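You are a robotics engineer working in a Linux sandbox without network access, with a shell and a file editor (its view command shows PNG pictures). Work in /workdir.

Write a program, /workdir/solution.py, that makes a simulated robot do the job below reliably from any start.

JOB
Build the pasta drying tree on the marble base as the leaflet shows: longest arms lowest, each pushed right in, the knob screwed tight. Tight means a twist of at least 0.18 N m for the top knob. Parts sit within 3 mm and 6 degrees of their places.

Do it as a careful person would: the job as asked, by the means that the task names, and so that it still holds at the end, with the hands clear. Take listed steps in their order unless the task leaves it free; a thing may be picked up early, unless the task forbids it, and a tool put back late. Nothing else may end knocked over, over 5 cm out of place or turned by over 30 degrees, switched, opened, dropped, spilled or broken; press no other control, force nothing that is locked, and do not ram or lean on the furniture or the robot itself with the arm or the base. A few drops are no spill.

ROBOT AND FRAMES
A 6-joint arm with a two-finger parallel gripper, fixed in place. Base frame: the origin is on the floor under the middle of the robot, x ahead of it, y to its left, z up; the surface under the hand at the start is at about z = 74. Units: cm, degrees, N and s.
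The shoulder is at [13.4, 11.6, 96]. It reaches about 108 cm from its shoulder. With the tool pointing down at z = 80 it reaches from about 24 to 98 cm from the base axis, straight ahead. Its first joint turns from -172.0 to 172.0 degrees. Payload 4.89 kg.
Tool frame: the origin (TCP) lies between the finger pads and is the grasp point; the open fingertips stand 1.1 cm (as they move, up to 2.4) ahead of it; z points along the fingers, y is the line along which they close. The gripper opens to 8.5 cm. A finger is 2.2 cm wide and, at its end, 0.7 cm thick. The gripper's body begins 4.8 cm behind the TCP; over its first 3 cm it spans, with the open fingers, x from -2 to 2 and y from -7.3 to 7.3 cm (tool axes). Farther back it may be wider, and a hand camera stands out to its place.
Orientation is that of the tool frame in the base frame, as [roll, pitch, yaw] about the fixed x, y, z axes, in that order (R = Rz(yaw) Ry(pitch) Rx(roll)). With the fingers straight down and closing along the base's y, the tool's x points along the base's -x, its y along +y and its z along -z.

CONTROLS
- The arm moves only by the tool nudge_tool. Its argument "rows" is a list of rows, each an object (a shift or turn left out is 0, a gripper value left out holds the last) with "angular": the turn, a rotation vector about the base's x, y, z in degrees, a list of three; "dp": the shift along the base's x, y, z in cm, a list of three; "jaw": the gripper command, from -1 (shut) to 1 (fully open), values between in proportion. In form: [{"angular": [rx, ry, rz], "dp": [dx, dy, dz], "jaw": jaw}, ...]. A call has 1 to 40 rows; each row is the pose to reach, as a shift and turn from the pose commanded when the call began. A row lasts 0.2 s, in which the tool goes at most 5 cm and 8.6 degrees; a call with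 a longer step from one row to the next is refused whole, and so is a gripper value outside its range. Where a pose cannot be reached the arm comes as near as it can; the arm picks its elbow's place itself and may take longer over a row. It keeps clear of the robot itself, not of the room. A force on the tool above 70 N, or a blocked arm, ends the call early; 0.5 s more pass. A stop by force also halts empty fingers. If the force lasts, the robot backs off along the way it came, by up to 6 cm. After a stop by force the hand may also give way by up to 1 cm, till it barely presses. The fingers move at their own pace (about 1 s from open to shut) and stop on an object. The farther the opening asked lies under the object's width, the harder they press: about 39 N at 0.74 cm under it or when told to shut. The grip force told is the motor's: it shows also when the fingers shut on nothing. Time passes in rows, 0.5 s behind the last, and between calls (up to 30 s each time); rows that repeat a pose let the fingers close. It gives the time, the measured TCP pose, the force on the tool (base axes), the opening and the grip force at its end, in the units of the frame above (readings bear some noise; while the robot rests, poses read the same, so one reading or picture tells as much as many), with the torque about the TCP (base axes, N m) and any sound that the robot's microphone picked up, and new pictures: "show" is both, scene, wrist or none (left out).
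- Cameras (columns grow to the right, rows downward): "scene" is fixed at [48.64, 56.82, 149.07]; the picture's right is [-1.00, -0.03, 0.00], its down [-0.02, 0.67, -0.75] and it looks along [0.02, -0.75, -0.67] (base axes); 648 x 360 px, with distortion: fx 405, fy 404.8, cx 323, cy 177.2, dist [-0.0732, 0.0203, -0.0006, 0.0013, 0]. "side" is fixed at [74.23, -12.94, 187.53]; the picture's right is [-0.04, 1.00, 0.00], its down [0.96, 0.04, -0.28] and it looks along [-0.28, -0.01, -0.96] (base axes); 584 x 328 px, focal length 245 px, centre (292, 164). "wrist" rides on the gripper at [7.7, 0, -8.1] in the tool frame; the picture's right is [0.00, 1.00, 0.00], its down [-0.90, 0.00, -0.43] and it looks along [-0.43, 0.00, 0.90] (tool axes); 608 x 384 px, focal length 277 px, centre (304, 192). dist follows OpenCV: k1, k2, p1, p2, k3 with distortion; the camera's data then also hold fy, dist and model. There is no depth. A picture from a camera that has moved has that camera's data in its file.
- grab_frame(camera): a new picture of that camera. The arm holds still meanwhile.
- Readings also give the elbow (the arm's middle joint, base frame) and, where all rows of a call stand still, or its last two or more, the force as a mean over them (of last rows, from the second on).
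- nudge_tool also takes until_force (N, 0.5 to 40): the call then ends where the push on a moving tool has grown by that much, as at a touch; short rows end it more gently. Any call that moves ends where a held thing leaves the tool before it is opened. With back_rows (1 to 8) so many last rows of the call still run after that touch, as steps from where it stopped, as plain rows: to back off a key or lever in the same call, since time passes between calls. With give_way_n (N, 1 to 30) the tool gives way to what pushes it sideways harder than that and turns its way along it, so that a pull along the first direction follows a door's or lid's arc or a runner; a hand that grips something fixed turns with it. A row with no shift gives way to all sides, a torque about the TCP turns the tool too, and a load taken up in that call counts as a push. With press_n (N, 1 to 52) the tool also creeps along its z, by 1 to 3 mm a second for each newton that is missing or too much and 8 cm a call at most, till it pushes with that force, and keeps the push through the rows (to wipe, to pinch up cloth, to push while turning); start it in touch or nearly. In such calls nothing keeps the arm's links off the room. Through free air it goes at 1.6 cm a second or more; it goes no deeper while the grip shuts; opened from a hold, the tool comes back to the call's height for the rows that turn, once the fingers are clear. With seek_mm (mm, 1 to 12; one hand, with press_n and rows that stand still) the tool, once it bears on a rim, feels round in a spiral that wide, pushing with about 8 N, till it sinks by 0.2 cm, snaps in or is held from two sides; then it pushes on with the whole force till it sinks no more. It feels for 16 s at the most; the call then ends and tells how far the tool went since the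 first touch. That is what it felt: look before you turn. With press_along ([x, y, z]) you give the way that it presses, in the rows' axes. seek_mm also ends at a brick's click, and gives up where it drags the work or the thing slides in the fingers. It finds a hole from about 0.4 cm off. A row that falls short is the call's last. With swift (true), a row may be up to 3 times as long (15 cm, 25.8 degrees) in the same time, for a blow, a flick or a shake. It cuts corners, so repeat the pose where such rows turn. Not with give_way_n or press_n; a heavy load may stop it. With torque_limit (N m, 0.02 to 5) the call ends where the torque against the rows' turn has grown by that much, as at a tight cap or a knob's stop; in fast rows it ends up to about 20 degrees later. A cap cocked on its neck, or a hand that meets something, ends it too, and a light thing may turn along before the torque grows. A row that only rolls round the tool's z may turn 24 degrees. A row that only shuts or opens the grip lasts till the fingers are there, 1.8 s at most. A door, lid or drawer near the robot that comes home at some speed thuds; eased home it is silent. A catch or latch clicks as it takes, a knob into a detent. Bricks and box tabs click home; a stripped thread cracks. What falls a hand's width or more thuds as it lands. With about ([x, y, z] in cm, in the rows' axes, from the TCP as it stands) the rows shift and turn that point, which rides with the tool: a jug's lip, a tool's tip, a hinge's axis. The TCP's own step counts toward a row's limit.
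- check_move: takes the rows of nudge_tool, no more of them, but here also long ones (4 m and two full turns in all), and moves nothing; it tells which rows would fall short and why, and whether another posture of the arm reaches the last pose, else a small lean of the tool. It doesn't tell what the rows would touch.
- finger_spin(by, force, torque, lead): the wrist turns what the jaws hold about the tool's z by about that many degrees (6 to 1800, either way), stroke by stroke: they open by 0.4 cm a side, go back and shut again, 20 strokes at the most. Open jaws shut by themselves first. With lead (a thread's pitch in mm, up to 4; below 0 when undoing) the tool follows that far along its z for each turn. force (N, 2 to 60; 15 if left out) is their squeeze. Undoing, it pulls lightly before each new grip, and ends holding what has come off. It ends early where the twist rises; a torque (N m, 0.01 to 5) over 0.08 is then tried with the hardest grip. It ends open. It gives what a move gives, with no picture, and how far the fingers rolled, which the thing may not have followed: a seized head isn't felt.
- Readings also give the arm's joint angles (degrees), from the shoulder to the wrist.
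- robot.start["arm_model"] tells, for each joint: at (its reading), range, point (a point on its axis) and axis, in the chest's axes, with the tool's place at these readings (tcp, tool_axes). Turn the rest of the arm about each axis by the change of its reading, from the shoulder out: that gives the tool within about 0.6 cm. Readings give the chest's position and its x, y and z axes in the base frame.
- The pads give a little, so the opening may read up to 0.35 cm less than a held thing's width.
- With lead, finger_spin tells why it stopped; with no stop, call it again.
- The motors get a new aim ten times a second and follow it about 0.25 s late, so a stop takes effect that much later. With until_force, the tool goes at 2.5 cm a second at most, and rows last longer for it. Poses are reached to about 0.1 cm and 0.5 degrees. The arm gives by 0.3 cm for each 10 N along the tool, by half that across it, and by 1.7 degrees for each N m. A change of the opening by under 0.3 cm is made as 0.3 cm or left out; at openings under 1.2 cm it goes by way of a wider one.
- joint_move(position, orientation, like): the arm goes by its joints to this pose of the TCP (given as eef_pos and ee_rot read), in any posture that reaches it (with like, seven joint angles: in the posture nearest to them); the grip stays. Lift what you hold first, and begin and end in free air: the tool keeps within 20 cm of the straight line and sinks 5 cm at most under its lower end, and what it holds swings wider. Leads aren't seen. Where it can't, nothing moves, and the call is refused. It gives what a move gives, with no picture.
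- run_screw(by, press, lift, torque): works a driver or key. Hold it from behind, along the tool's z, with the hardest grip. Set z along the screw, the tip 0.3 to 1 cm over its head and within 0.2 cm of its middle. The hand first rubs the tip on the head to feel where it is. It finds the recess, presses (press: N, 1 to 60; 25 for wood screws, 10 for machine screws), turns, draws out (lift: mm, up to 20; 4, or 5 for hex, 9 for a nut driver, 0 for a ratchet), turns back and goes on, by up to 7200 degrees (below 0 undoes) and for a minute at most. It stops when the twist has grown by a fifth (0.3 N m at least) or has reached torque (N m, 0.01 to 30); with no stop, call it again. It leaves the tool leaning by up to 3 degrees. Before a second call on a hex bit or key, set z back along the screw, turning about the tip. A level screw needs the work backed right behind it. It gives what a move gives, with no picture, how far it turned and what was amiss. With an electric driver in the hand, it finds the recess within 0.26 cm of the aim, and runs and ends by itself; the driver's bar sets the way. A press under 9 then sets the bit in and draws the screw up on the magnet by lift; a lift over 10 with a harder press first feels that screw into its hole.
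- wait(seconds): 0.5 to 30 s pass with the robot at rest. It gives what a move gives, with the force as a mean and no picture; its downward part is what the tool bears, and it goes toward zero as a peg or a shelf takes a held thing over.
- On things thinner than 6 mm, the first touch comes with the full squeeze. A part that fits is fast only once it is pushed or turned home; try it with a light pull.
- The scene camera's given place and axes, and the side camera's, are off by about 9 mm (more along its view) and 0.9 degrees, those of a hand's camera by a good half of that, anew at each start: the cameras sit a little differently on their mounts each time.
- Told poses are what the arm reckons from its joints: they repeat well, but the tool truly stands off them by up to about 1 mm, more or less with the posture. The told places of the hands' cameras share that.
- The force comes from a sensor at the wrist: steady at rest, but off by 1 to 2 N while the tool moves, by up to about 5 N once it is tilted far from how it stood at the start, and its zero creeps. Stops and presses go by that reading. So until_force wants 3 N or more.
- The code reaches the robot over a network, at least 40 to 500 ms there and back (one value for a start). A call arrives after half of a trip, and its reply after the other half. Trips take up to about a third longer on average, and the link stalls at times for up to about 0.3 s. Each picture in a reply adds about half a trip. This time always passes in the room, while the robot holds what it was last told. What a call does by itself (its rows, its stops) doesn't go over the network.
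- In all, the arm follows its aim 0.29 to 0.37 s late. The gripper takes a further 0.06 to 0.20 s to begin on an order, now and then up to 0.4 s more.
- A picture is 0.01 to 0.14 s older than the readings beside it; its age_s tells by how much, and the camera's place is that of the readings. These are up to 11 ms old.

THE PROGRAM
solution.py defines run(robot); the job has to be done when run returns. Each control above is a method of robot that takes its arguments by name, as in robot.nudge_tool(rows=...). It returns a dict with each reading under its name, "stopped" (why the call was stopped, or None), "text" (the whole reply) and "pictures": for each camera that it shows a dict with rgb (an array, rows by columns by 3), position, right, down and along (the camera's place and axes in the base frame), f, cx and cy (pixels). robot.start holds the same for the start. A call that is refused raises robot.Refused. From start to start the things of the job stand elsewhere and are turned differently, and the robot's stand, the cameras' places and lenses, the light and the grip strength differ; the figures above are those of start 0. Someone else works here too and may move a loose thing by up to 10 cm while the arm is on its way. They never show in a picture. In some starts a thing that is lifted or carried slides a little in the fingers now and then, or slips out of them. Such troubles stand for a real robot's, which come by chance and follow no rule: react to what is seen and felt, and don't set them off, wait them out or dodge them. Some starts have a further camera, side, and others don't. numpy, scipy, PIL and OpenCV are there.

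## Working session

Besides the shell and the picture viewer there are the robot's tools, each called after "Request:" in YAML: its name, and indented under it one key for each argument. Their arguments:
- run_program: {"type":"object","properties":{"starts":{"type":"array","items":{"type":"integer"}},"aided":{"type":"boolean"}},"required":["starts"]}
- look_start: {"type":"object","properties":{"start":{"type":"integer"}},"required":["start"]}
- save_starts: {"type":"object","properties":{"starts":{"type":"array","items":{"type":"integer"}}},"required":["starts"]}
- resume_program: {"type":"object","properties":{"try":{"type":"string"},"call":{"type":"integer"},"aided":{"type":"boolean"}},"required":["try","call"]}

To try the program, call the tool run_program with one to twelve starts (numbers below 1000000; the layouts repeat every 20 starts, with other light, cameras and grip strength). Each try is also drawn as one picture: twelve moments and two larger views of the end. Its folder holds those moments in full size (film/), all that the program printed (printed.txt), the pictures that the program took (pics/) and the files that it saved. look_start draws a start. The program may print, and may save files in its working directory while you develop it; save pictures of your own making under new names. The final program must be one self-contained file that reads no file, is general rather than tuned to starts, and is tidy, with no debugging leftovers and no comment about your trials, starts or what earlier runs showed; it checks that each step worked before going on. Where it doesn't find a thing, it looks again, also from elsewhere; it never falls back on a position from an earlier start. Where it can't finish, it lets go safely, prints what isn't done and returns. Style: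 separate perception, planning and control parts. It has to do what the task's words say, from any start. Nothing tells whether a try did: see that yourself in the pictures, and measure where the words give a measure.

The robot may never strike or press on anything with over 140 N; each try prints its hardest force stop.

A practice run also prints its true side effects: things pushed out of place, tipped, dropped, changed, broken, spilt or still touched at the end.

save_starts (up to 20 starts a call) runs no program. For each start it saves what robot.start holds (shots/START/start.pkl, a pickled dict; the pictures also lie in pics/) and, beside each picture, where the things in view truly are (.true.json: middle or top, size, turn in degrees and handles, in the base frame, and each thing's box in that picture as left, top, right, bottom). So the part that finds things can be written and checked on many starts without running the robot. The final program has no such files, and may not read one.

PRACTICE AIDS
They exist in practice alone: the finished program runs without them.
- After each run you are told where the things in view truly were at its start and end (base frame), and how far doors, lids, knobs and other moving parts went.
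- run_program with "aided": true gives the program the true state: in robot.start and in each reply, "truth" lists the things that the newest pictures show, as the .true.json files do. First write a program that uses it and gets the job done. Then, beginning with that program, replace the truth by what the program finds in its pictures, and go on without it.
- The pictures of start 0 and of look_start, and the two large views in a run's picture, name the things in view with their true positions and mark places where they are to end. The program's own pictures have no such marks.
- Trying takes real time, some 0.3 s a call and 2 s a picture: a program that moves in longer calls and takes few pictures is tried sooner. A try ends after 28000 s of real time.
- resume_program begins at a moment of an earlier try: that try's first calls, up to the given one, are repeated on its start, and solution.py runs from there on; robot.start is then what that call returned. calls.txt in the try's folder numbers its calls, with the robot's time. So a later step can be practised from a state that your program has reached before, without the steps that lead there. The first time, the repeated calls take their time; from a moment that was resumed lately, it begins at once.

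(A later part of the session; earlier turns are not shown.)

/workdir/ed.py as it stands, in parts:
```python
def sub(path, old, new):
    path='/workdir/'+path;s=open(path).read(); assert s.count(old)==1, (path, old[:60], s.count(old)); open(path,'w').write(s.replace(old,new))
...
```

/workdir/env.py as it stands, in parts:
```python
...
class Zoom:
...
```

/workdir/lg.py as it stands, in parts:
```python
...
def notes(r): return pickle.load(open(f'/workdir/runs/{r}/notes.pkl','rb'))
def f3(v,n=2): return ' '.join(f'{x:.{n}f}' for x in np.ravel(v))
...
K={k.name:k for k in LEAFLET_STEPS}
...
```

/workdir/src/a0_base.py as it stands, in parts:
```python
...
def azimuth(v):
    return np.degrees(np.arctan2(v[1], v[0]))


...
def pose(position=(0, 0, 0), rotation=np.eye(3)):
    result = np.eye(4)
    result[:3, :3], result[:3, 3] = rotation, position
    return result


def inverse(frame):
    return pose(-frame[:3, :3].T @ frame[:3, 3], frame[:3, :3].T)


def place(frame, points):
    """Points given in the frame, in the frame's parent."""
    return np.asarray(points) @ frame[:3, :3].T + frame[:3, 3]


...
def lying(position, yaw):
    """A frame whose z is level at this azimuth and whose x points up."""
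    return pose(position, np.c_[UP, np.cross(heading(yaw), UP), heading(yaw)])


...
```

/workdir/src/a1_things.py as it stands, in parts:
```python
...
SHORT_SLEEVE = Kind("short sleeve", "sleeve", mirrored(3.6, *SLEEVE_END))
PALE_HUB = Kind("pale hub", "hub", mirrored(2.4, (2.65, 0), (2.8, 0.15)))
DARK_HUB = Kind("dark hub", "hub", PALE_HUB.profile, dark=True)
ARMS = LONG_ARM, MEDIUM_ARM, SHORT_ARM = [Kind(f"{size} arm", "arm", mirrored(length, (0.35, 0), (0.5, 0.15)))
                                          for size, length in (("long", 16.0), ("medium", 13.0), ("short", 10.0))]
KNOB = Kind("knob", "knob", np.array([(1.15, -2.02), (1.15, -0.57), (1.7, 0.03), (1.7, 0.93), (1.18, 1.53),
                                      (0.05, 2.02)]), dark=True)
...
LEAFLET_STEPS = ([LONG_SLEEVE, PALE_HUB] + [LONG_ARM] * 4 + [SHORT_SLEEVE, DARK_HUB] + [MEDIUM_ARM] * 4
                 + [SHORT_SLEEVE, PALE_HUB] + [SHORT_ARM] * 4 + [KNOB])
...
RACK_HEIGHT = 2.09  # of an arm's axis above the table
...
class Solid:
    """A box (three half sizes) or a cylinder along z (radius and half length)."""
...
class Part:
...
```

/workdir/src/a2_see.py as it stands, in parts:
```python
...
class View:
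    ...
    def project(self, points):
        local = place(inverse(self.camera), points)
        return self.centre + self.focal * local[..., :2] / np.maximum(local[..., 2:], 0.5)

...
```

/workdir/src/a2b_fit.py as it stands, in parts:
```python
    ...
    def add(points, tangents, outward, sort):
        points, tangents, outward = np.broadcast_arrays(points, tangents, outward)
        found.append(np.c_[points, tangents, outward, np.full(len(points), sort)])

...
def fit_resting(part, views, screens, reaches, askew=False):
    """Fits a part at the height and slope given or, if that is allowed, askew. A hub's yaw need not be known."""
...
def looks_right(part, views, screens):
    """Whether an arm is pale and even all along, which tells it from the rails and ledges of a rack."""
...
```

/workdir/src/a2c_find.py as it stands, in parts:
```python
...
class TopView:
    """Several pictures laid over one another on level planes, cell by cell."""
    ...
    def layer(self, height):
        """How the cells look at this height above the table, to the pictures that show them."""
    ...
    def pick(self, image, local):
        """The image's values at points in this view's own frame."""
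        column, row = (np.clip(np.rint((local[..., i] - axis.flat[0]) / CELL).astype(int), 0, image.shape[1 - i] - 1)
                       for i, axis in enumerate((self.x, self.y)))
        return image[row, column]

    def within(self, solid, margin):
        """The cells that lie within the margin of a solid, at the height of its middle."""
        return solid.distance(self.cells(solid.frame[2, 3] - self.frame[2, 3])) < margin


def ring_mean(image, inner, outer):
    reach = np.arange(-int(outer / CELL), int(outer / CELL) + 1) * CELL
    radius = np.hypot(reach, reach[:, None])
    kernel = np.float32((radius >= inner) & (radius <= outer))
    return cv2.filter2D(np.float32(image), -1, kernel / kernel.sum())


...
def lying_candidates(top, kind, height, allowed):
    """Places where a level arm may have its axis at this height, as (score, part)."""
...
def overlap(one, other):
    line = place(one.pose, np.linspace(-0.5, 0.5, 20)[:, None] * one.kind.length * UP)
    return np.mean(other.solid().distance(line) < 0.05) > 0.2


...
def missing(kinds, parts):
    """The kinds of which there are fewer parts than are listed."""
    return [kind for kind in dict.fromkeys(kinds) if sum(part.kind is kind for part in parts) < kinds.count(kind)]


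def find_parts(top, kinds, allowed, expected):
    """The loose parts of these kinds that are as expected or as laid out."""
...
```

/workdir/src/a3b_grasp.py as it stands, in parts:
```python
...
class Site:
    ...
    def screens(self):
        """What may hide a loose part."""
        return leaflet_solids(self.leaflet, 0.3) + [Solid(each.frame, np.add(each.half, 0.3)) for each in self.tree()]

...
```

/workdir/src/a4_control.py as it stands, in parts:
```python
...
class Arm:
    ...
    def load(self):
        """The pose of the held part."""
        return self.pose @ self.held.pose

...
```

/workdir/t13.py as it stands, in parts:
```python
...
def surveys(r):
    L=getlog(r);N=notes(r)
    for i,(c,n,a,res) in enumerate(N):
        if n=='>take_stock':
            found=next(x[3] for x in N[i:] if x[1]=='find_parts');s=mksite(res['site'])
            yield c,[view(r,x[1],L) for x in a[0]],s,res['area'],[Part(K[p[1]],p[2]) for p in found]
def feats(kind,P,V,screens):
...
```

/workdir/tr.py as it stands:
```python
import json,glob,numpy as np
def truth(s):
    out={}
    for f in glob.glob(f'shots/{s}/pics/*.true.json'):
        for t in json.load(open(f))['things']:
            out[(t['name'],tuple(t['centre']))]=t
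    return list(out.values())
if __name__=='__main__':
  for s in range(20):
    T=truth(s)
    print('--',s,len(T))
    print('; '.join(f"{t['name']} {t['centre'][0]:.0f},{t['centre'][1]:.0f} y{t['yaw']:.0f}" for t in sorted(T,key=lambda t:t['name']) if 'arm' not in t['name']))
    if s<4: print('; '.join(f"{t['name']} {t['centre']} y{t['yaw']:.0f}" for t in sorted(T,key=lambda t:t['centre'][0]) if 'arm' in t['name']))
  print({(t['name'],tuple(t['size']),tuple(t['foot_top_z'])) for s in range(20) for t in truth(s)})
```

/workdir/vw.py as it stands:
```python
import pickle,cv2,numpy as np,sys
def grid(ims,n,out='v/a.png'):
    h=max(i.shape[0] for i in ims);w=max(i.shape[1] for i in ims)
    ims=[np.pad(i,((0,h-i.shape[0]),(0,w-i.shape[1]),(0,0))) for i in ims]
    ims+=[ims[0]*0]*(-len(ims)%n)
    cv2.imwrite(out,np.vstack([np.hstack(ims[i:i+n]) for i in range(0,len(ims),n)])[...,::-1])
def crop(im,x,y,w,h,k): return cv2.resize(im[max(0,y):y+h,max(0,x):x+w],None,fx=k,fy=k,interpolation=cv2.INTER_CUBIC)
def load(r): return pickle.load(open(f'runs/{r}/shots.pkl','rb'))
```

View /workdir/runs/026_start325/film.png

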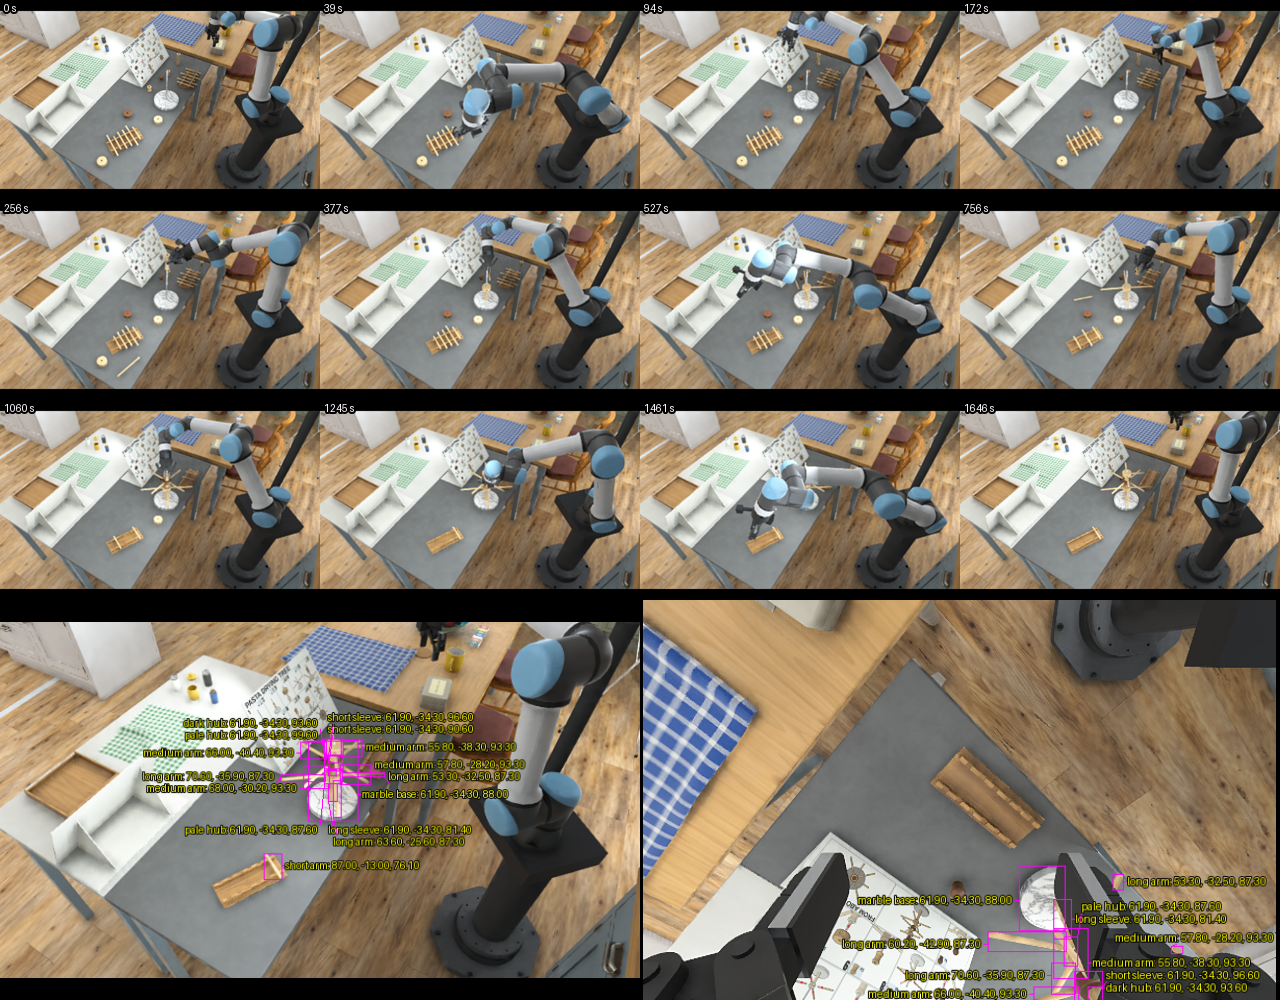

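```bash
cd /workdir && cat env.py | head -50; cat > t34.py <<'E'
from t13 import *
r='026_start325';p=np.array([87,-13,76.09]);kind=SHORT_ARM
ims=[]
for c,V,s,area,found in list(surveys(r)):
    top=TopView(V,area,np.add(s.table.half[:2],4),s.screens());allowed=top.within(Solid(area,s.table.half),-1.0)
    cs=lying_candidates(top,kind,RACK_HEIGHT,allowed)
    near=[(sc,q) for sc,q in cs if np.linalg.norm(q.centre-p)<4]
    print(c,len(V),len(cs),'min score %.2f'%min([x[0] for x in cs] or [0]))
    for sc,q in near+[(0,Part(kind,lying(p,107)))]:
        f=fit_resting(q,V,top.screens,(4,3,2));print('   %.2f'%sc,f3(q.centre,1),round(azimuth(q.pose[:3,2])),'->',f3(f.pose[:3,3],1),f3(f.support),looks_right(Part(kind,f.pose),V,top.screens),f3(feats(kind,f.pose,V,top.screens)))
    if c in(32,523):
        ok=[v for v in V if 30<v.project(p)[0]<580 and 30<v.project(p)[1]<350]
        for v in (ok*4)[:4]:
            z=Zoom(v,v.project(p),104,80,3);ims.append(z.im)
cv2.imwrite('v/a.png',np.vstack([np.hstack(ims[i:i+4]) for i in range(0,8,4)])[...,::-1])
E
python t34.py
```

```text
import glob,pickle,time,sys,os
for f in sorted(glob.glob('/workdir/src/a*.py')): exec(compile(open(f).read(),f,'exec'))
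from vw import grid,crop
from tr import truth
np.set_printoptions(precision=3,suppress=True,linewidth=170)
def getlog(r): return pickle.load(open(f'/workdir/runs/{r}/log.pkl','rb'))
def views(r,mount=None):
    mount=mount or HandCamera()
    return [View(x['pictures']['wrist'],mount,x['grip_width']) for n,k,x in getlog(r)[1:] if 'wrist' in (x.get('pictures') or {})]
ST=[0,1,2,4,5,7,10,11,13,15,16,18]
def cviews(s):
    r=f'014_start{s}';m=HandCamera();V=views(r,m);f=f'/workdir/runs/{r}/mount.npy'
    if not os.path.exists(f): np.save(f,calibrate(V[:16]))
    m.error=np.load(f);m.cast=float(np.median([warmth(v.smooth[60:230:4,200:400:4]) for v in V[:8]]));return V
class Zoom:
    def __init__(s,v,c,w,h,k,gain=1):
        s.x,s.y,s.k=int(c[0]-w/2),int(c[1]-h/2),k
        im=cv2.getRectSubPix(v.rgb,(w,h),(s.x+(w-1)/2,s.y+(h-1)/2))
        if gain!=1: im=np.uint8(255*(im/255)**(1/gain))
        s.im=cv2.resize(im,None,fx=k,fy=k,interpolation=cv2.INTER_CUBIC)
    def xy(s,p): return np.int32(((np.array(p)-(s.x,s.y)+.5)*s.k-.5)*16)
    def dots(s,P,col=(0,255,0),r=1):
        for p in np.reshape(P,(-1,2)): cv2.circle(s.im,tuple(map(int,s.xy(p))),int(r*16),col,-1,cv2.LINE_AA,4)
    def line(s,P,col=(0,255,0),closed=False): cv2.polylines(s.im,[s.xy(P)],closed,col,1,cv2.LINE_AA,4)
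    def text(s,t): cv2.putText(s.im,str(t),(3,16),0,.5,(255,0,255),1,cv2.LINE_AA)

def draw(z,v,kind,frame,held=False):
    if held: frame=v.tool@frame
    S=contour(kind,place(inverse(frame),v.camera[:3,3]));P=place(frame,S[:,:3]);h=behind_fingers(v,P)
    for k,c in enumerate(((0,255,0),(0,255,255),(255,0,0))): z.dots(v.project(P[(S[:,9]==k)&~h]),c)
def oldviews(r,s=0):
    from vw import load
    m=cviews(s)[0].hand_camera
    return [View(p,m,p['grip_width']) for p in load(r)]
32 14 20 min score 0.79
   0.80 90.5 -13.3 76.1 111 -> 90.4 -13.2 76.1 0.87 0.22 nan True 0.04 0.00 0.96 0.59
   0.00 87.0 -13.0 76.1 107 -> 87.1 -13.0 76.1 0.74 0.94 nan True 0.02 0.00 0.94 0.59
49 22 20 min score 0.76
   0.76 90.4 -12.8 76.1 111 -> 90.3 -12.8 76.1 0.86 0.21 nan True 0.04 0.00 0.94 0.54
   0.00 87.0 -13.0 76.1 107 -> 87.1 -13.1 76.1 0.71 0.91 nan True 0.02 0.00 0.92 0.53
208 8 20 min score 0.31
   0.52 87.2 -13.1 76.1 107 -> 87.1 -13.1 76.1 0.61 0.96 nan True 0.05 0.00 0.92 0.46
   0.41 88.6 -15.6 76.1 15 -> 88.8 -15.7 76.1 0.43 0.40 nan False 0.30 0.17 0.92 0.11
   0.39 87.2 -9.6 76.1 15 -> 86.8 -9.6 76.1 0.22 0.39 nan True 0.34 0.09 0.92 0.12
   0.00 87.0 -13.0 76.1 107 -> 87.0 -13.1 76.1 0.61 0.96 nan True 0.05 0.00 0.92 0.46
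225 16 19 min score 0.33
   0.39 88.8 -15.8 76.1 17 -> 88.8 -15.7 76.1 0.49 0.37 nan False 0.28 0.16 0.90 0.20
   0.39 87.0 -9.8 76.1 15 -> 87.0 -9.9 76.1 0.39 0.36 nan True 0.26 0.11 0.92 0.21
   0.33 87.4 -13.3 76.1 105 -> 87.1 -13.1 76.1 0.64 0.98 nan True 0.01 0.00 0.92 0.49
   0.00 87.0 -13.0 76.1 107 -> 87.1 -13.1 76.1 0.63 0.98 nan True 0.01 0.00 0.92 0.49
523 8 18 min score 0.33
   0.40 87.2 -13.1 76.1 107 -> 86.9 -13.1 76.1 0.68 0.94 nan True 0.05 0.00 0.94 0.48
   0.00 87.0 -13.0 76.1 107 -> 86.9 -13.1 76.1 0.68 0.94 nan True 0.05 0.00 0.94 0.48
540 16 20 min score 0.31
   0.33 87.2 -13.1 76.1 105 -> 87.0 -13.1 76.1 0.61 0.95 nan True 0.04 0.00 0.92 0.47
   0.00 87.0 -13.0 76.1 107 -> 87.0 -13.1 76.1 0.61 0.96 nan True 0.04 0.00 0.92 0.47
557 8 20 min score 0.31
   0.57 87.2 -13.1 76.1 107 -> 86.9 -13.1 76.1 0.73 0.97 nan True 0.05 0.00 0.94 0.49
   0.50 88.9 -9.6 76.1 17 -> 88.9 -9.3 76.1 0.45 0.36 nan False 0.34 0.16 0.96 0.30
   0.00 87.0 -13.0 76.1 107 -> 86.9 -13.1 76.1 0.73 0.98 nan True 0.05 0.00 0.94 0.49
574 8 20 min score 0.33
   0.46 87.0 -13.3 76.1 109 -> 87.0 -13.1 76.1 0.57 0.92 nan True 0.05 0.00 0.95 0.47
   0.00 87.0 -13.0 76.1 107 -> 87.0 -13.1 76.1 0.59 0.94 nan True 0.05 0.00 0.95 0.47
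591 16 18 min score 0.30
   0.00 87.0 -13.0 76.1 107 -> 87.0 -13.1 76.1 0.56 0.81 nan True 0.03 0.00 0.92 0.49
608 8 17 min score 0.30
   0.00 87.0 -13.0 76.1 107 -> 87.0 -13.1 76.1 0.53 0.95 nan True 0.03 0.00 0.91 0.45
625 16 14 min score 0.32
   0.00 87.0 -13.0 76.1 107 -> 87.0 -13.1 76.1 0.54 0.85 nan True 0.01 0.00 0.88 0.47
```

View /workdir/v/a.png

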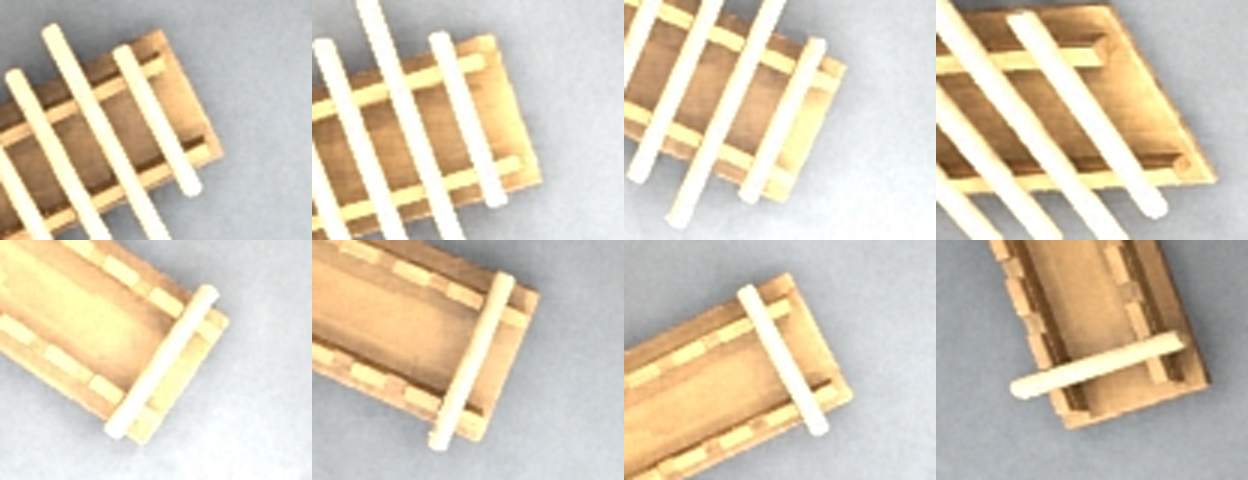

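```bash
cd /workdir && cat t28.py; cat ed.py; ls runs | tr '\n' ' '; du -sh runs; df -h . | tail -1
```

```text
from t13 import *
for r in sys.argv[1:]:
    L=getlog(r);SV=list(surveys(r));c,V,s,area,old=SV[-1] if r[:3]=='025' else [x for x in SV if x[0]>451][1]
    t=time.time();top=TopView(V,area,np.add(s.table.half[:2],4),s.screens());allowed=top.within(Solid(area,s.table.half),-1.0)
    kinds=s.to_do();first=find_parts(top,kinds,allowed,s.loose);found=find_fallen(top,kinds,allowed,first)
    print('==',r,len(V),len(first),'missing',[k.name for k in missing(kinds,found)],'%.0fs'%(time.time()-t))
    seen={}
    for v in V:
        for t in L[v.call][2].get('truth',[]): seen[(t['name'],tuple(np.round(t['centre'],0)))]=t
    for t in seen.values():
        if t['name'] not in K or t['centre'][2]>85: continue
        k=K[t['name']];d=min([np.linalg.norm(p.centre-t['centre']) for p in found+[s.in_room(b) for b in s.built] if p.kind is k] or [99])
        if d>.4: print('   true',t['name'],f3(t['centre'],1),'nearest %.1f'%d)
    for p in found[len(first):]:
        d=min([np.linalg.norm(p.centre-t['centre']) for t in seen.values() if t['name']==p.kind.name] or [99])
        print('   found',p.kind.name,f3(p.centre,1),'axis',f3(p.pose[:3,2]),'%.1f'%d,f3(fit_resting(p,V,top.screens,(2,)).support),flush=True)
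    pickle.dump([(p.kind.name,p.pose) for p in found],open(f'runs/{r}/found.pkl','wb'))
def sub(path, old, new):
    path='/workdir/'+path;s=open(path).read(); assert s.count(old)==1, (path, old[:60], s.count(old)); open(path,'w').write(s.replace(old,new))
def between(path, a, b, new):
    path='/workdir/'+path;s=open(path).read(); i=s.index(a); j=s.index(b,i) if b else len(s); open(path,'w').write(s[:i]+new+s[j:])
B,T,S,F,R,C,P,G,A,J=('src/'+n+'.py' for n in 'a0_base a1_things a2_see a2b_fit a2bb_rod a2c_find a3_plan a3b_grasp a4_control a5_job'.split())
002_start5 003_start0 004_start0 005_start0 006_start0 007_start0 008_start0 009_start0 010_start0 011_start0 012_start0 013_start3 014_start0 014_start1 014_start10 014_start11 014_start13 014_start15 014_start16 014_start18 014_start2 014_start4 014_start5 014_start7 015_start12 016_start0 016_start4 016_start7 017_start0 017_start27 017_start4 018_start7 019_start100 019_start101 019_start102 019_start103 019_start104 019_start105 019_start106 019_start107 019_start108 019_start109 019_start110 019_start111 020_start100 021_start100 022_start100 023_start200 023_start201 023_start202 023_start203 023_start204 023_start205 023_start206 023_start207 023_start208 023_start209 024_start210 024_start211 024_start212 024_start213 024_start214 024_start215 024_start216 024_start217 024_start218 024_start219 024_start222 024_start225 025_start300 025_start301 025_start303 025_start304 025_start306 025_start308 025_start311 025_start313 026_start320 026_start322 026_start325 026_start327 026_start329 026_start334 6.5G	runs
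/dev/vda        252G  8.0G   74G  10% /
```

```bash
cd /workdir && cat > t35.py <<'E'
# margins of the finder on first surveys
from t13 import *
import json
GT=pickle.load(open('gt.pkl','rb')) if os.path.exists('gt.pkl') else {}
def first(r):
    c,V,s,area,found=next(surveys(r));return V,s,area,found
if sys.argv[1]=='gt':
    for r in sorted(os.listdir('runs')):
        if r[:3] in('023','024','026','025'):
            N=notes(r);f=next(x[3] for x in N if x[1]=='find_parts');s=int(r.split('start')[1])%20
            if len(f)==19 and s not in GT: GT[s]=[(p[1],p[2]) for p in f]
    pickle.dump(GT,open('gt.pkl','wb'));print(sorted(GT));sys.exit()
for r in sys.argv[1:]:
    V,s,area,_=first(r);gt=[Part(K[n],p) for n,p in GT[int(r.split('start')[1])%20]]
    t=time.time();top=TopView(V,area,np.add(s.table.half[:2],4),s.screens());allowed=top.within(Solid(area,s.table.half),-1.0)
    seen=[];_f=fit_resting;_c=confirmed
    def confirmed(top,candidates,kinds,known,askew):
        for rank,(score,part) in enumerate(candidates):
            f=_f(part,top.views,top.screens,(4,3,2));m=(f.outer if part.kind in ARMS else max(f.outer,f.overall))+score/2
            q=Part(part.kind,f.pose);seen.append((m,score,f.outer,q,f.outer>.5 and looks_right(q,top.views,top.screens)))
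        parts=[]
        for m,_,_,q,ok in sorted(seen,key=lambda e:-e[0]):
            if ok and m>1 and q.kind in missing(kinds,parts) and not any(overlap(q,o) or overlap(o,q) for o in parts): parts.append(q)
        return parts
    found=find_parts(top,LEAFLET_STEPS,allowed,[]);confirmed=_c
    same=lambda a,b:a.kind is b.kind and np.linalg.norm(a.centre-b.centre)<.6
    best=[max([e for e in seen if same(e[3],g)],key=lambda e:e[0]*e[4],default=(0,0,0,g,False)) for g in gt]
    wa=min([e for e in best if e[3].kind in ARMS],key=lambda e:e[0]*e[4]);wo=min([e for e in best if e[3].kind not in ARMS],key=lambda e:e[0]*e[4])
    fa=max([e for e in seen if e[4] and not any(same(e[3],g) for g in gt)],key=lambda e:e[0],default=None)
    free=max([e for e in seen if e[4] and not any(overlap(e[3],g) or overlap(g,e[3]) for g in gt)],key=lambda e:e[0],default=None)
    d=lambda e:'-' if e is None else f"{e[3].kind.name[:7]} m{e[0]:.2f} s{e[1]:.2f} o{e[2]:.2f}"
    print(r[-3:],sum(any(same(p,g) for g in gt) for p in found),len(found),'|',d(wa),'|',d(wo),'| F',d(fa),'| free',d(free),flush=True)
E
python t35.py gt; R=$(ls runs | grep -E '^02[3-6]'); (python t35.py $(echo "$R" | sed -n '1~2p') > /tmp/a1 &  python t35.py $(echo "$R" | sed -n '2~2p') > /tmp/a2; wait); sort /tmp/a1 /tmp/a2 | tee /tmp/before
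```

```text
[0, 1, 2, 3, 4, 5, 6, 7, 8, 9, 10, 11, 12, 13, 14, 16, 17, 18, 19]
200 19 19 | medium  m0.00 s0.00 o0.00 | short s m0.00 s0.00 o0.00 | F - | free -
201 19 19 | long ar m0.00 s0.00 o0.00 | pale hu m0.00 s0.00 o0.00 | F - | free -
202 19 19 | long ar m0.00 s0.00 o0.00 | short s m0.00 s0.00 o0.00 | F - | free -
203 19 19 | long ar m0.00 s0.00 o0.00 | pale hu m0.00 s0.00 o0.00 | F - | free -
204 19 19 | medium  m0.00 s0.00 o0.00 | short s m0.00 s0.00 o0.00 | F - | free -
205 19 19 | medium  m0.00 s0.00 o0.00 | short s m0.00 s0.00 o0.00 | F - | free -
206 19 19 | long ar m0.00 s0.00 o0.00 | pale hu m0.00 s0.00 o0.00 | F - | free -
207 19 19 | long ar m0.00 s0.00 o0.00 | short s m0.00 s0.00 o0.00 | F - | free -
208 19 19 | medium  m0.00 s0.00 o0.00 | pale hu m0.00 s0.00 o0.00 | F - | free -
209 19 19 | long ar m0.00 s0.00 o0.00 | pale hu m0.00 s0.00 o0.00 | F - | free -
210 19 19 | medium  m0.00 s0.00 o0.00 | pale hu m0.00 s0.00 o0.00 | F - | free -
211 19 19 | medium  m0.00 s0.00 o0.00 | long sl m0.00 s0.00 o0.00 | F - | free -
212 19 19 | long ar m0.00 s0.00 o0.00 | short s m0.00 s0.00 o0.00 | F - | free -
213 19 19 | medium  m0.00 s0.00 o0.00 | pale hu m0.00 s0.00 o0.00 | F - | free -
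214 19 19 | long ar m0.00 s0.00 o0.00 | short s m0.00 s0.00 o0.00 | F - | free -
216 19 19 | long ar m0.00 s0.00 o0.00 | short s m0.00 s0.00 o0.00 | F - | free -
218 19 19 | long ar m0.00 s0.00 o0.00 | long sl m0.00 s0.00 o0.00 | F - | free -
222 19 19 | long ar m0.00 s0.00 o0.00 | short s m0.00 s0.00 o0.00 | F - | free -
300 19 19 | medium  m0.00 s0.00 o0.00 | short s m0.00 s0.00 o0.00 | F - | free -
303 19 19 | long ar m0.00 s0.00 o0.00 | pale hu m0.00 s0.00 o0.00 | F - | free -
306 19 19 | long ar m0.00 s0.00 o0.00 | pale hu m0.00 s0.00 o0.00 | F - | free -
311 19 19 | medium  m0.00 s0.00 o0.00 | long sl m0.00 s0.00 o0.00 | F - | free -
320 19 19 | medium  m0.00 s0.00 o0.00 | short s m0.00 s0.00 o0.00 | F - | free -
325 18 18 | medium  m0.00 s0.00 o0.00 | short s m0.00 s0.00 o0.00 | F - | free -
329 19 19 | long ar m0.00 s0.00 o0.00 | pale hu m0.00 s0.00 o0.00 | F - | free -Traceback (most recent call last):
  File "/workdir/t35.py", line 14, in <module>
    V,s,area,_=first(r);gt=[Part(K[n],p) for n,p in GT[int(r.split('start')[1])%20]]
                                                    ~~^^^^^^^^^^^^^^^^^^^^^^^^^^^^^
KeyError: 15
```

Request:
save_starts:
  starts: [400,401,402,403,404,405,406,407,408,409,410,411,412,413,414,415,416,417,418,419]

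```text
shots/400: start.pkl, pics/000_scene.true.json, pics/000_wrist.true.json, pics/000_side.true.json
shots/401: start.pkl, pics/000_scene.true.json, pics/000_wrist.true.json, pics/000_side.true.json
shots/402: start.pkl, pics/000_scene.true.json, pics/000_wrist.true.json, pics/000_side.true.json
shots/403: start.pkl, pics/000_scene.true.json, pics/000_wrist.true.json, pics/000_side.true.json
shots/404: start.pkl, pics/000_scene.true.json, pics/000_wrist.true.json, pics/000_side.true.json
shots/405: start.pkl, pics/000_scene.true.json, pics/000_wrist.true.json, pics/000_side.true.json
shots/406: start.pkl, pics/000_scene.true.json, pics/000_wrist.true.json, pics/000_side.true.json
shots/407: start.pkl, pics/000_scene.true.json, pics/000_wrist.true.json, pics/000_side.true.json
shots/408: start.pkl, pics/000_scene.true.json, pics/000_wrist.true.json, pics/000_side.true.json
shots/409: start.pkl, pics/000_scene.true.json, pics/000_wrist.true.json, pics/000_side.true.json
shots/410: start.pkl, pics/000_scene.true.json, pics/000_wrist.true.json, pics/000_side.true.json
shots/411: start.pkl, pics/000_scene.true.json, pics/000_wrist.true.json, pics/000_side.true.json
shots/412: start.pkl, pics/000_scene.true.json, pics/000_wrist.true.json, pics/000_side.true.json
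shots/413: start.pkl, pics/000_scene.true.json, pics/000_wrist.true.json, pics/000_side.true.json
shots/414: start.pkl, pics/000_scene.true.json, pics/000_wrist.true.json, pics/000_side.true.json
shots/415: start.pkl, pics/000_scene.true.json, pics/000_wrist.true.json, pics/000_side.true.json
shots/416: start.pkl, pics/000_scene.true.json, pics/000_wrist.true.json, pics/000_side.true.json
shots/417: start.pkl, pics/000_scene.true.json, pics/000_wrist.true.json, pics/000_side.true.json
shots/418: start.pkl, pics/000_scene.true.json, pics/000_wrist.true.json, pics/000_side.true.json
shots/419: start.pkl, pics/000_scene.true.json, pics/000_wrist.true.json, pics/000_side.true.json
```

```bash
cd /workdir && python - <<'E'
from ed import *
sub('t35.py',"import json","import env")
sub('t35.py',"    found=find_parts(top,LEAFLET_STEPS,allowed,[]);confirmed=_c","    env.confirmed=confirmed;found=find_parts(top,LEAFLET_STEPS,allowed,[])")
sub('t35.py',"r[:3] in('023','024','026','025')","r[:3] in('023','024','026','025','027')")
sub('t35.py',"f=next(x[3] for x in N if x[1]=='find_parts');s=","f=max((x[3] for x in N if x[1]=='find_parts'),key=len);s=")
E
python t35.py gt; python lc.py 024_start215 | head -5; cat > reg.sh <<'E'
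R=$(ls runs | grep -E "${1:-^02[3-6]}"); export OMP_NUM_THREADS=1 OPENBLAS_NUM_THREADS=1; (python t35.py $(echo "$R" | sed -n '1~2p') > /tmp/a1 &  python t35.py $(echo "$R" | sed -n '2~2p') > /tmp/a2; wait); sort /tmp/a1 /tmp/a2
E
time bash reg.sh | tee /tmp/before
```

```text
[0, 1, 2, 3, 4, 5, 6, 7, 8, 9, 10, 11, 12, 13, 14, 15, 16, 17, 18, 19]
== 024_start215
0 0s explore  18/19 18/19
50 131s step long sleeve !!50:no long sleeve was found within reach
50 131s explore  19/19
67 192s step long sleeve H(0.02 -0.05 -0.26,0.2) F(-0.02 -0.06 0.00,-0.0|1.0 1.0)
200 19 19 | short a m1.38 s0.96 o0.90 | knob m1.40 s0.97 o0.91 | F pale hu m1.21 s0.56 o0.93 | free -
201 19 19 | short a m1.38 s0.96 o0.90 | long sl m1.36 s0.79 o0.94 | F short a m1.10 s0.89 o0.65 | free -
202 19 19 | short a m1.28 s0.95 o0.81 | pale hu m1.41 s0.83 o0.99 | F short a m1.12 s0.91 o0.66 | free -
203 19 19 | medium  m1.28 s0.96 o0.80 | knob m1.34 s0.94 o0.87 | F medium  m1.21 s0.86 o0.78 | free -
204 19 19 | short a m1.27 s0.95 o0.80 | short s m1.33 s0.75 o0.90 | F pale hu m1.18 s0.43 o0.97 | free -
205 19 19 | long ar m1.16 s0.96 o0.68 | long sl m1.36 s0.81 o0.92 | F pale hu m1.20 s0.44 o0.98 | free -
206 19 19 | short a m1.28 s0.97 o0.80 | short s m1.40 s0.87 o0.93 | F medium  m1.11 s0.85 o0.68 | free -
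207 19 19 | short a m1.39 s0.95 o0.92 | pale hu m1.40 s0.83 o0.99 | F pale hu m1.22 s0.51 o0.97 | free -
208 19 19 | short a m1.38 s0.96 o0.90 | pale hu m1.40 s0.87 o0.97 | F pale hu m1.21 s0.45 o0.99 | free -
209 19 19 | medium  m1.37 s0.97 o0.88 | knob m1.40 s0.96 o0.92 | F medium  m1.12 s0.90 o0.67 | free -
210 19 19 | short a m1.26 s0.94 o0.79 | long sl m1.38 s0.82 o0.94 | F pale hu m1.18 s0.48 o0.94 | free -
211 19 19 | medium  m1.38 s0.94 o0.91 | knob m1.37 s0.96 o0.88 | F pale hu m1.23 s0.54 o0.95 | free -
212 19 19 | medium  m1.26 s0.96 o0.78 | long sl m1.33 s0.82 o0.84 | F medium  m1.16 s0.89 o0.72 | free -
213 19 19 | medium  m1.30 s0.97 o0.82 | long sl m1.42 s0.88 o0.96 | F short a m1.22 s0.99 o0.73 | free -
214 19 19 | medium  m1.40 s0.97 o0.92 | knob m1.40 s0.98 o0.91 | F pale hu m1.18 s0.41 o0.97 | free -
215 19 19 | medium  m1.20 s0.91 o0.74 | long sl m1.29 s0.70 o0.88 | F short a m1.18 s0.92 o0.72 | free -
216 19 19 | short a m1.39 s0.96 o0.91 | long sl m1.37 s0.84 o0.90 | F pale hu m1.20 s0.47 o0.97 | free -
217 19 19 | short a m1.33 s0.96 o0.85 | short s m1.38 s0.82 o0.94 | F medium  m1.15 s0.88 o0.71 | free -
218 19 19 | short a m1.36 s0.97 o0.88 | dark hu m1.20 s0.46 o0.97 | F pale hu m1.41 s0.87 o0.98 | free -
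219 19 19 | short a m1.31 s0.95 o0.84 | knob m1.40 s0.97 o0.92 | F medium  m1.20 s0.81 o0.79 | free -
222 19 19 | short a m1.23 s0.96 o0.75 | knob m1.37 s0.97 o0.88 | F medium  m1.13 s0.84 o0.71 | free -
225 19 19 | long ar m1.27 s0.96 o0.79 | long sl m1.36 s0.78 o0.93 | F medium  m1.18 s0.88 o0.74 | free -
300 19 19 | long ar m1.22 s0.96 o0.74 | long sl m1.30 s0.67 o0.94 | F short a m1.15 s0.86 o0.72 | free -
301 19 19 | short a m1.36 s0.96 o0.88 | knob m1.36 s0.97 o0.87 | F pale hu m1.19 s0.53 o0.92 | free -
303 19 19 | long ar m1.17 s0.94 o0.70 | knob m1.36 s0.94 o0.88 | F medium  m1.13 s0.85 o0.70 | free -
304 19 19 | short a m1.28 s0.90 o0.83 | short s m1.38 s0.85 o0.90 | F short a m1.14 s0.89 o0.70 | free -
306 19 19 | short a m1.30 s0.94 o0.83 | knob m1.37 s0.97 o0.89 | F short a m1.10 s0.85 o0.67 | free -
308 19 19 | short a m1.19 s0.95 o0.72 | short s m1.35 s0.88 o0.91 | F pale hu m1.29 s0.65 o0.96 | free -
311 19 19 | short a m1.34 s0.95 o0.86 | dark hu m1.41 s0.95 o0.93 | F medium  m1.13 s0.83 o0.71 | free -
313 19 19 | medium  m1.27 s0.92 o0.81 | knob m1.40 s0.96 o0.92 | F medium  m1.18 s0.85 o0.76 | free -
320 19 19 | short a m1.33 s0.95 o0.85 | knob m1.36 s0.95 o0.89 | F short a m1.12 s0.90 o0.67 | free -
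322 19 19 | short a m1.26 s0.96 o0.78 | long sl m1.38 s0.82 o0.94 | F pale hu m1.21 s0.48 o0.97 | free -
325 18 18 | short a m0.00 s0.00 o0.00 | pale hu m1.25 s0.62 o0.94 | F medium  m1.16 s0.91 o0.70 | free medium  m0.79 s0.37 o0.61
327 19 19 | short a m1.35 s0.96 o0.87 | knob m1.40 s0.97 o0.91 | F medium  m1.17 s0.88 o0.73 | free -
329 19 19 | short a m1.36 s0.96 o0.88 | knob m1.41 s0.99 o0.91 | F short s m1.13 s0.82 o0.72 | free -
334 19 19 | short a m1.32 s0.96 o0.84 | knob m1.40 s0.97 o0.92 | F short a m1.16 s0.94 o0.69 | free -
real	3m14.790s
user	6m17.126s
sys	0m2.113s
```

```bash
cd /workdir && cat > t36.py <<'E'
from t13 import *
GT=pickle.load(open('gt.pkl','rb'))
for r in sys.argv[1:]:
    c,V,s,area,found=next(surveys(r));gt=[Part(K[n],p) for n,p in GT[int(r.split('start')[1])%20]]
    top=TopView(V,area,np.add(s.table.half[:2],4),s.screens());out=''
    for kind in (PALE_HUB,DARK_HUB,KNOB,SHORT_SLEEVE):
        l=top.layer(2.6 if kind is KNOB else kind.length);m=[ring_mean(x,.8,kind.radius-.4 if kind is not SHORT_SLEEVE else 1.2) for x in (l.red,l.warm,l.bright)]
        v=np.array([[top.pick(x,place(inverse(area),g.centre)) for x in m] for g in gt if g.kind is kind])
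        out+=' | '+f3(v[v[:,1].argmax()])
    g=np.median([v.rgb[60:230:4,200:400:4].reshape(-1,3) for v in V[:8]],(0,1))
    print(r[-3:],'cast %5.2f'%V[0].hand_camera.cast,'grey',g.astype(int),out,flush=True)
E
sed 's/t35.py/${2:-t35.py}/g' -i reg.sh; bash reg.sh '^02[3-6]' t36.py
```

```text
200 cast -0.02 grey [133 128 121]  | 0.10 0.36 0.61 | 0.26 0.48 0.07 | 0.27 0.49 -0.14 | 0.12 0.40 0.59
201 cast  0.00 grey [114 116 110]  | 0.11 0.38 0.59 | 0.28 0.51 -0.09 | 0.26 0.46 -0.08 | 0.13 0.42 0.60
202 cast -0.03 grey [155 144 131]  | 0.08 0.33 0.58 | 0.29 0.52 -0.09 | 0.29 0.51 -0.15 | 0.13 0.38 0.46
203 cast  0.07 grey [121 119 110]  | 0.11 0.41 0.56 | 0.30 0.57 -0.15 | 0.25 0.46 -0.08 | 0.10 0.34 0.66
204 cast  0.00 grey [112 112 104]  | 0.13 0.41 0.61 | 0.29 0.52 -0.10 | 0.26 0.43 -0.16 | 0.15 0.41 0.46
205 cast -0.10 grey [151 161 160]  | 0.05 0.19 0.49 | 0.29 0.54 -0.02 | 0.28 0.50 -0.23 | 0.15 0.43 0.47
206 cast  0.04 grey [137 137 128]  | 0.06 0.32 0.51 | 0.28 0.53 -0.05 | 0.27 0.48 -0.16 | 0.12 0.38 0.56
207 cast -0.00 grey [131 129 122]  | 0.08 0.34 0.54 | 0.27 0.47 -0.07 | 0.28 0.50 -0.08 | 0.14 0.42 0.54
208 cast -0.02 grey [141 137 127]  | 0.05 0.24 0.57 | 0.28 0.52 0.11 | 0.29 0.49 -0.19 | 0.15 0.41 0.57
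209 cast  0.02 grey [125 115 111]  | 0.10 0.33 0.61 | 0.32 0.56 -0.07 | 0.30 0.50 -0.05 | 0.15 0.41 0.62
210 cast  0.08 grey [117 111 105]  | 0.11 0.38 0.55 | 0.29 0.53 -0.04 | 0.30 0.51 -0.14 | 0.11 0.36 0.87
211 cast  0.06 grey [100  97  90]  | 0.15 0.45 0.63 | 0.26 0.44 -0.01 | 0.29 0.50 -0.15 | 0.14 0.43 0.68
212 cast -0.05 grey [98 99 97]  | 0.15 0.44 0.56 | 0.32 0.56 -0.13 | 0.28 0.48 -0.14 | 0.15 0.44 0.56
213 cast -0.09 grey [121 128 127]  | 0.12 0.41 0.59 | 0.29 0.55 0.03 | 0.28 0.51 -0.23 | 0.13 0.39 0.58
214 cast -0.09 grey [114 118 122]  | 0.15 0.43 0.54 | 0.28 0.47 -0.08 | 0.31 0.52 -0.19 | 0.15 0.41 0.56
215 cast -0.07 grey [144 146 149]  | 0.12 0.37 0.58 | 0.32 0.55 -0.13 | 0.30 0.49 -0.26 | 0.17 0.44 0.42
216 cast  0.02 grey [127 125 120]  | 0.14 0.41 0.61 | 0.27 0.47 0.12 | 0.30 0.52 -0.14 | 0.14 0.39 0.59
217 cast  0.05 grey [109 105  99]  | 0.16 0.44 0.59 | 0.31 0.53 0.02 | 0.29 0.49 -0.24 | 0.16 0.43 0.56
218 cast  0.07 grey [136 133 123]  | 0.08 0.35 0.55 | 0.20 0.36 0.16 | 0.27 0.49 -0.16 | 0.14 0.42 0.42
219 cast  0.08 grey [91 84 78]  | 0.15 0.43 0.63 | 0.31 0.53 -0.08 | 0.28 0.46 -0.06 | 0.12 0.33 0.68
222 cast -0.01 grey [140 132 125]  | 0.11 0.36 0.56 | 0.31 0.54 -0.13 | 0.28 0.47 -0.07 | 0.16 0.41 0.48
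225 cast  0.06 grey [125 121 107]  | 0.07 0.37 0.57 | 0.29 0.57 -0.12 | 0.25 0.49 -0.07 | 0.11 0.42 0.62
300 cast -0.01 grey [129 127 122]  | 0.10 0.38 0.56 | 0.29 0.52 -0.08 | 0.27 0.48 -0.09 | 0.16 0.45 0.59
301 cast  0.10 grey [126 123 109]  | 0.06 0.33 0.58 | 0.27 0.52 -0.04 | 0.25 0.48 -0.07 | 0.12 0.42 0.56
303 cast -0.07 grey [ 99 105 104]  | 0.13 0.43 0.56 | 0.31 0.57 -0.16 | 0.25 0.47 -0.12 | 0.11 0.36 0.64
304 cast -0.05 grey [125 120 113]  | 0.11 0.38 0.69 | 0.32 0.55 0.03 | 0.29 0.48 -0.15 | 0.17 0.45 0.55
306 cast  0.12 grey [124 117 106]  | 0.09 0.34 0.58 | 0.30 0.54 -0.07 | 0.26 0.45 -0.05 | 0.13 0.37 0.62
308 cast -0.00 grey [139 139 131]  | 0.10 0.36 0.48 | 0.25 0.47 -0.10 | 0.31 0.59 -0.10 | 0.11 0.38 0.52
311 cast  0.06 grey [113 108 102]  | 0.13 0.41 0.59 | 0.30 0.50 -0.10 | 0.28 0.47 -0.02 | 0.14 0.41 0.59
313 cast -0.07 grey [107 107 108]  | 0.18 0.46 0.55 | 0.35 0.59 -0.11 | 0.30 0.46 -0.09 | 0.17 0.41 0.61
320 cast  0.06 grey [126 124 107]  | 0.09 0.35 0.59 | 0.29 0.53 -0.14 | 0.27 0.48 -0.13 | 0.12 0.42 0.54
322 cast -0.00 grey [147 146 131]  | 0.10 0.37 0.57 | 0.27 0.51 -0.10 | 0.26 0.48 -0.19 | 0.13 0.42 0.39
325 cast  0.00 grey [178 162 153]  | -0.00 0.06 0.36 | 0.30 0.53 -0.06 | 0.30 0.52 -0.15 | 0.10 0.35 0.55
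327 cast -0.11 grey [108 117 120]  | 0.13 0.43 0.57 | 0.29 0.53 -0.08 | 0.26 0.47 -0.06 | 0.14 0.44 0.56
329 cast  0.02 grey [86 83 78]  | 0.15 0.45 0.63 | 0.33 0.61 -0.10 | 0.27 0.48 -0.03 | 0.14 0.41 0.64
334 cast -0.06 grey [119 123 119]  | 0.12 0.40 0.61 | 0.30 0.56 -0.11 | 0.27 0.48 -0.17 | 0.14 0.41 0.55
```

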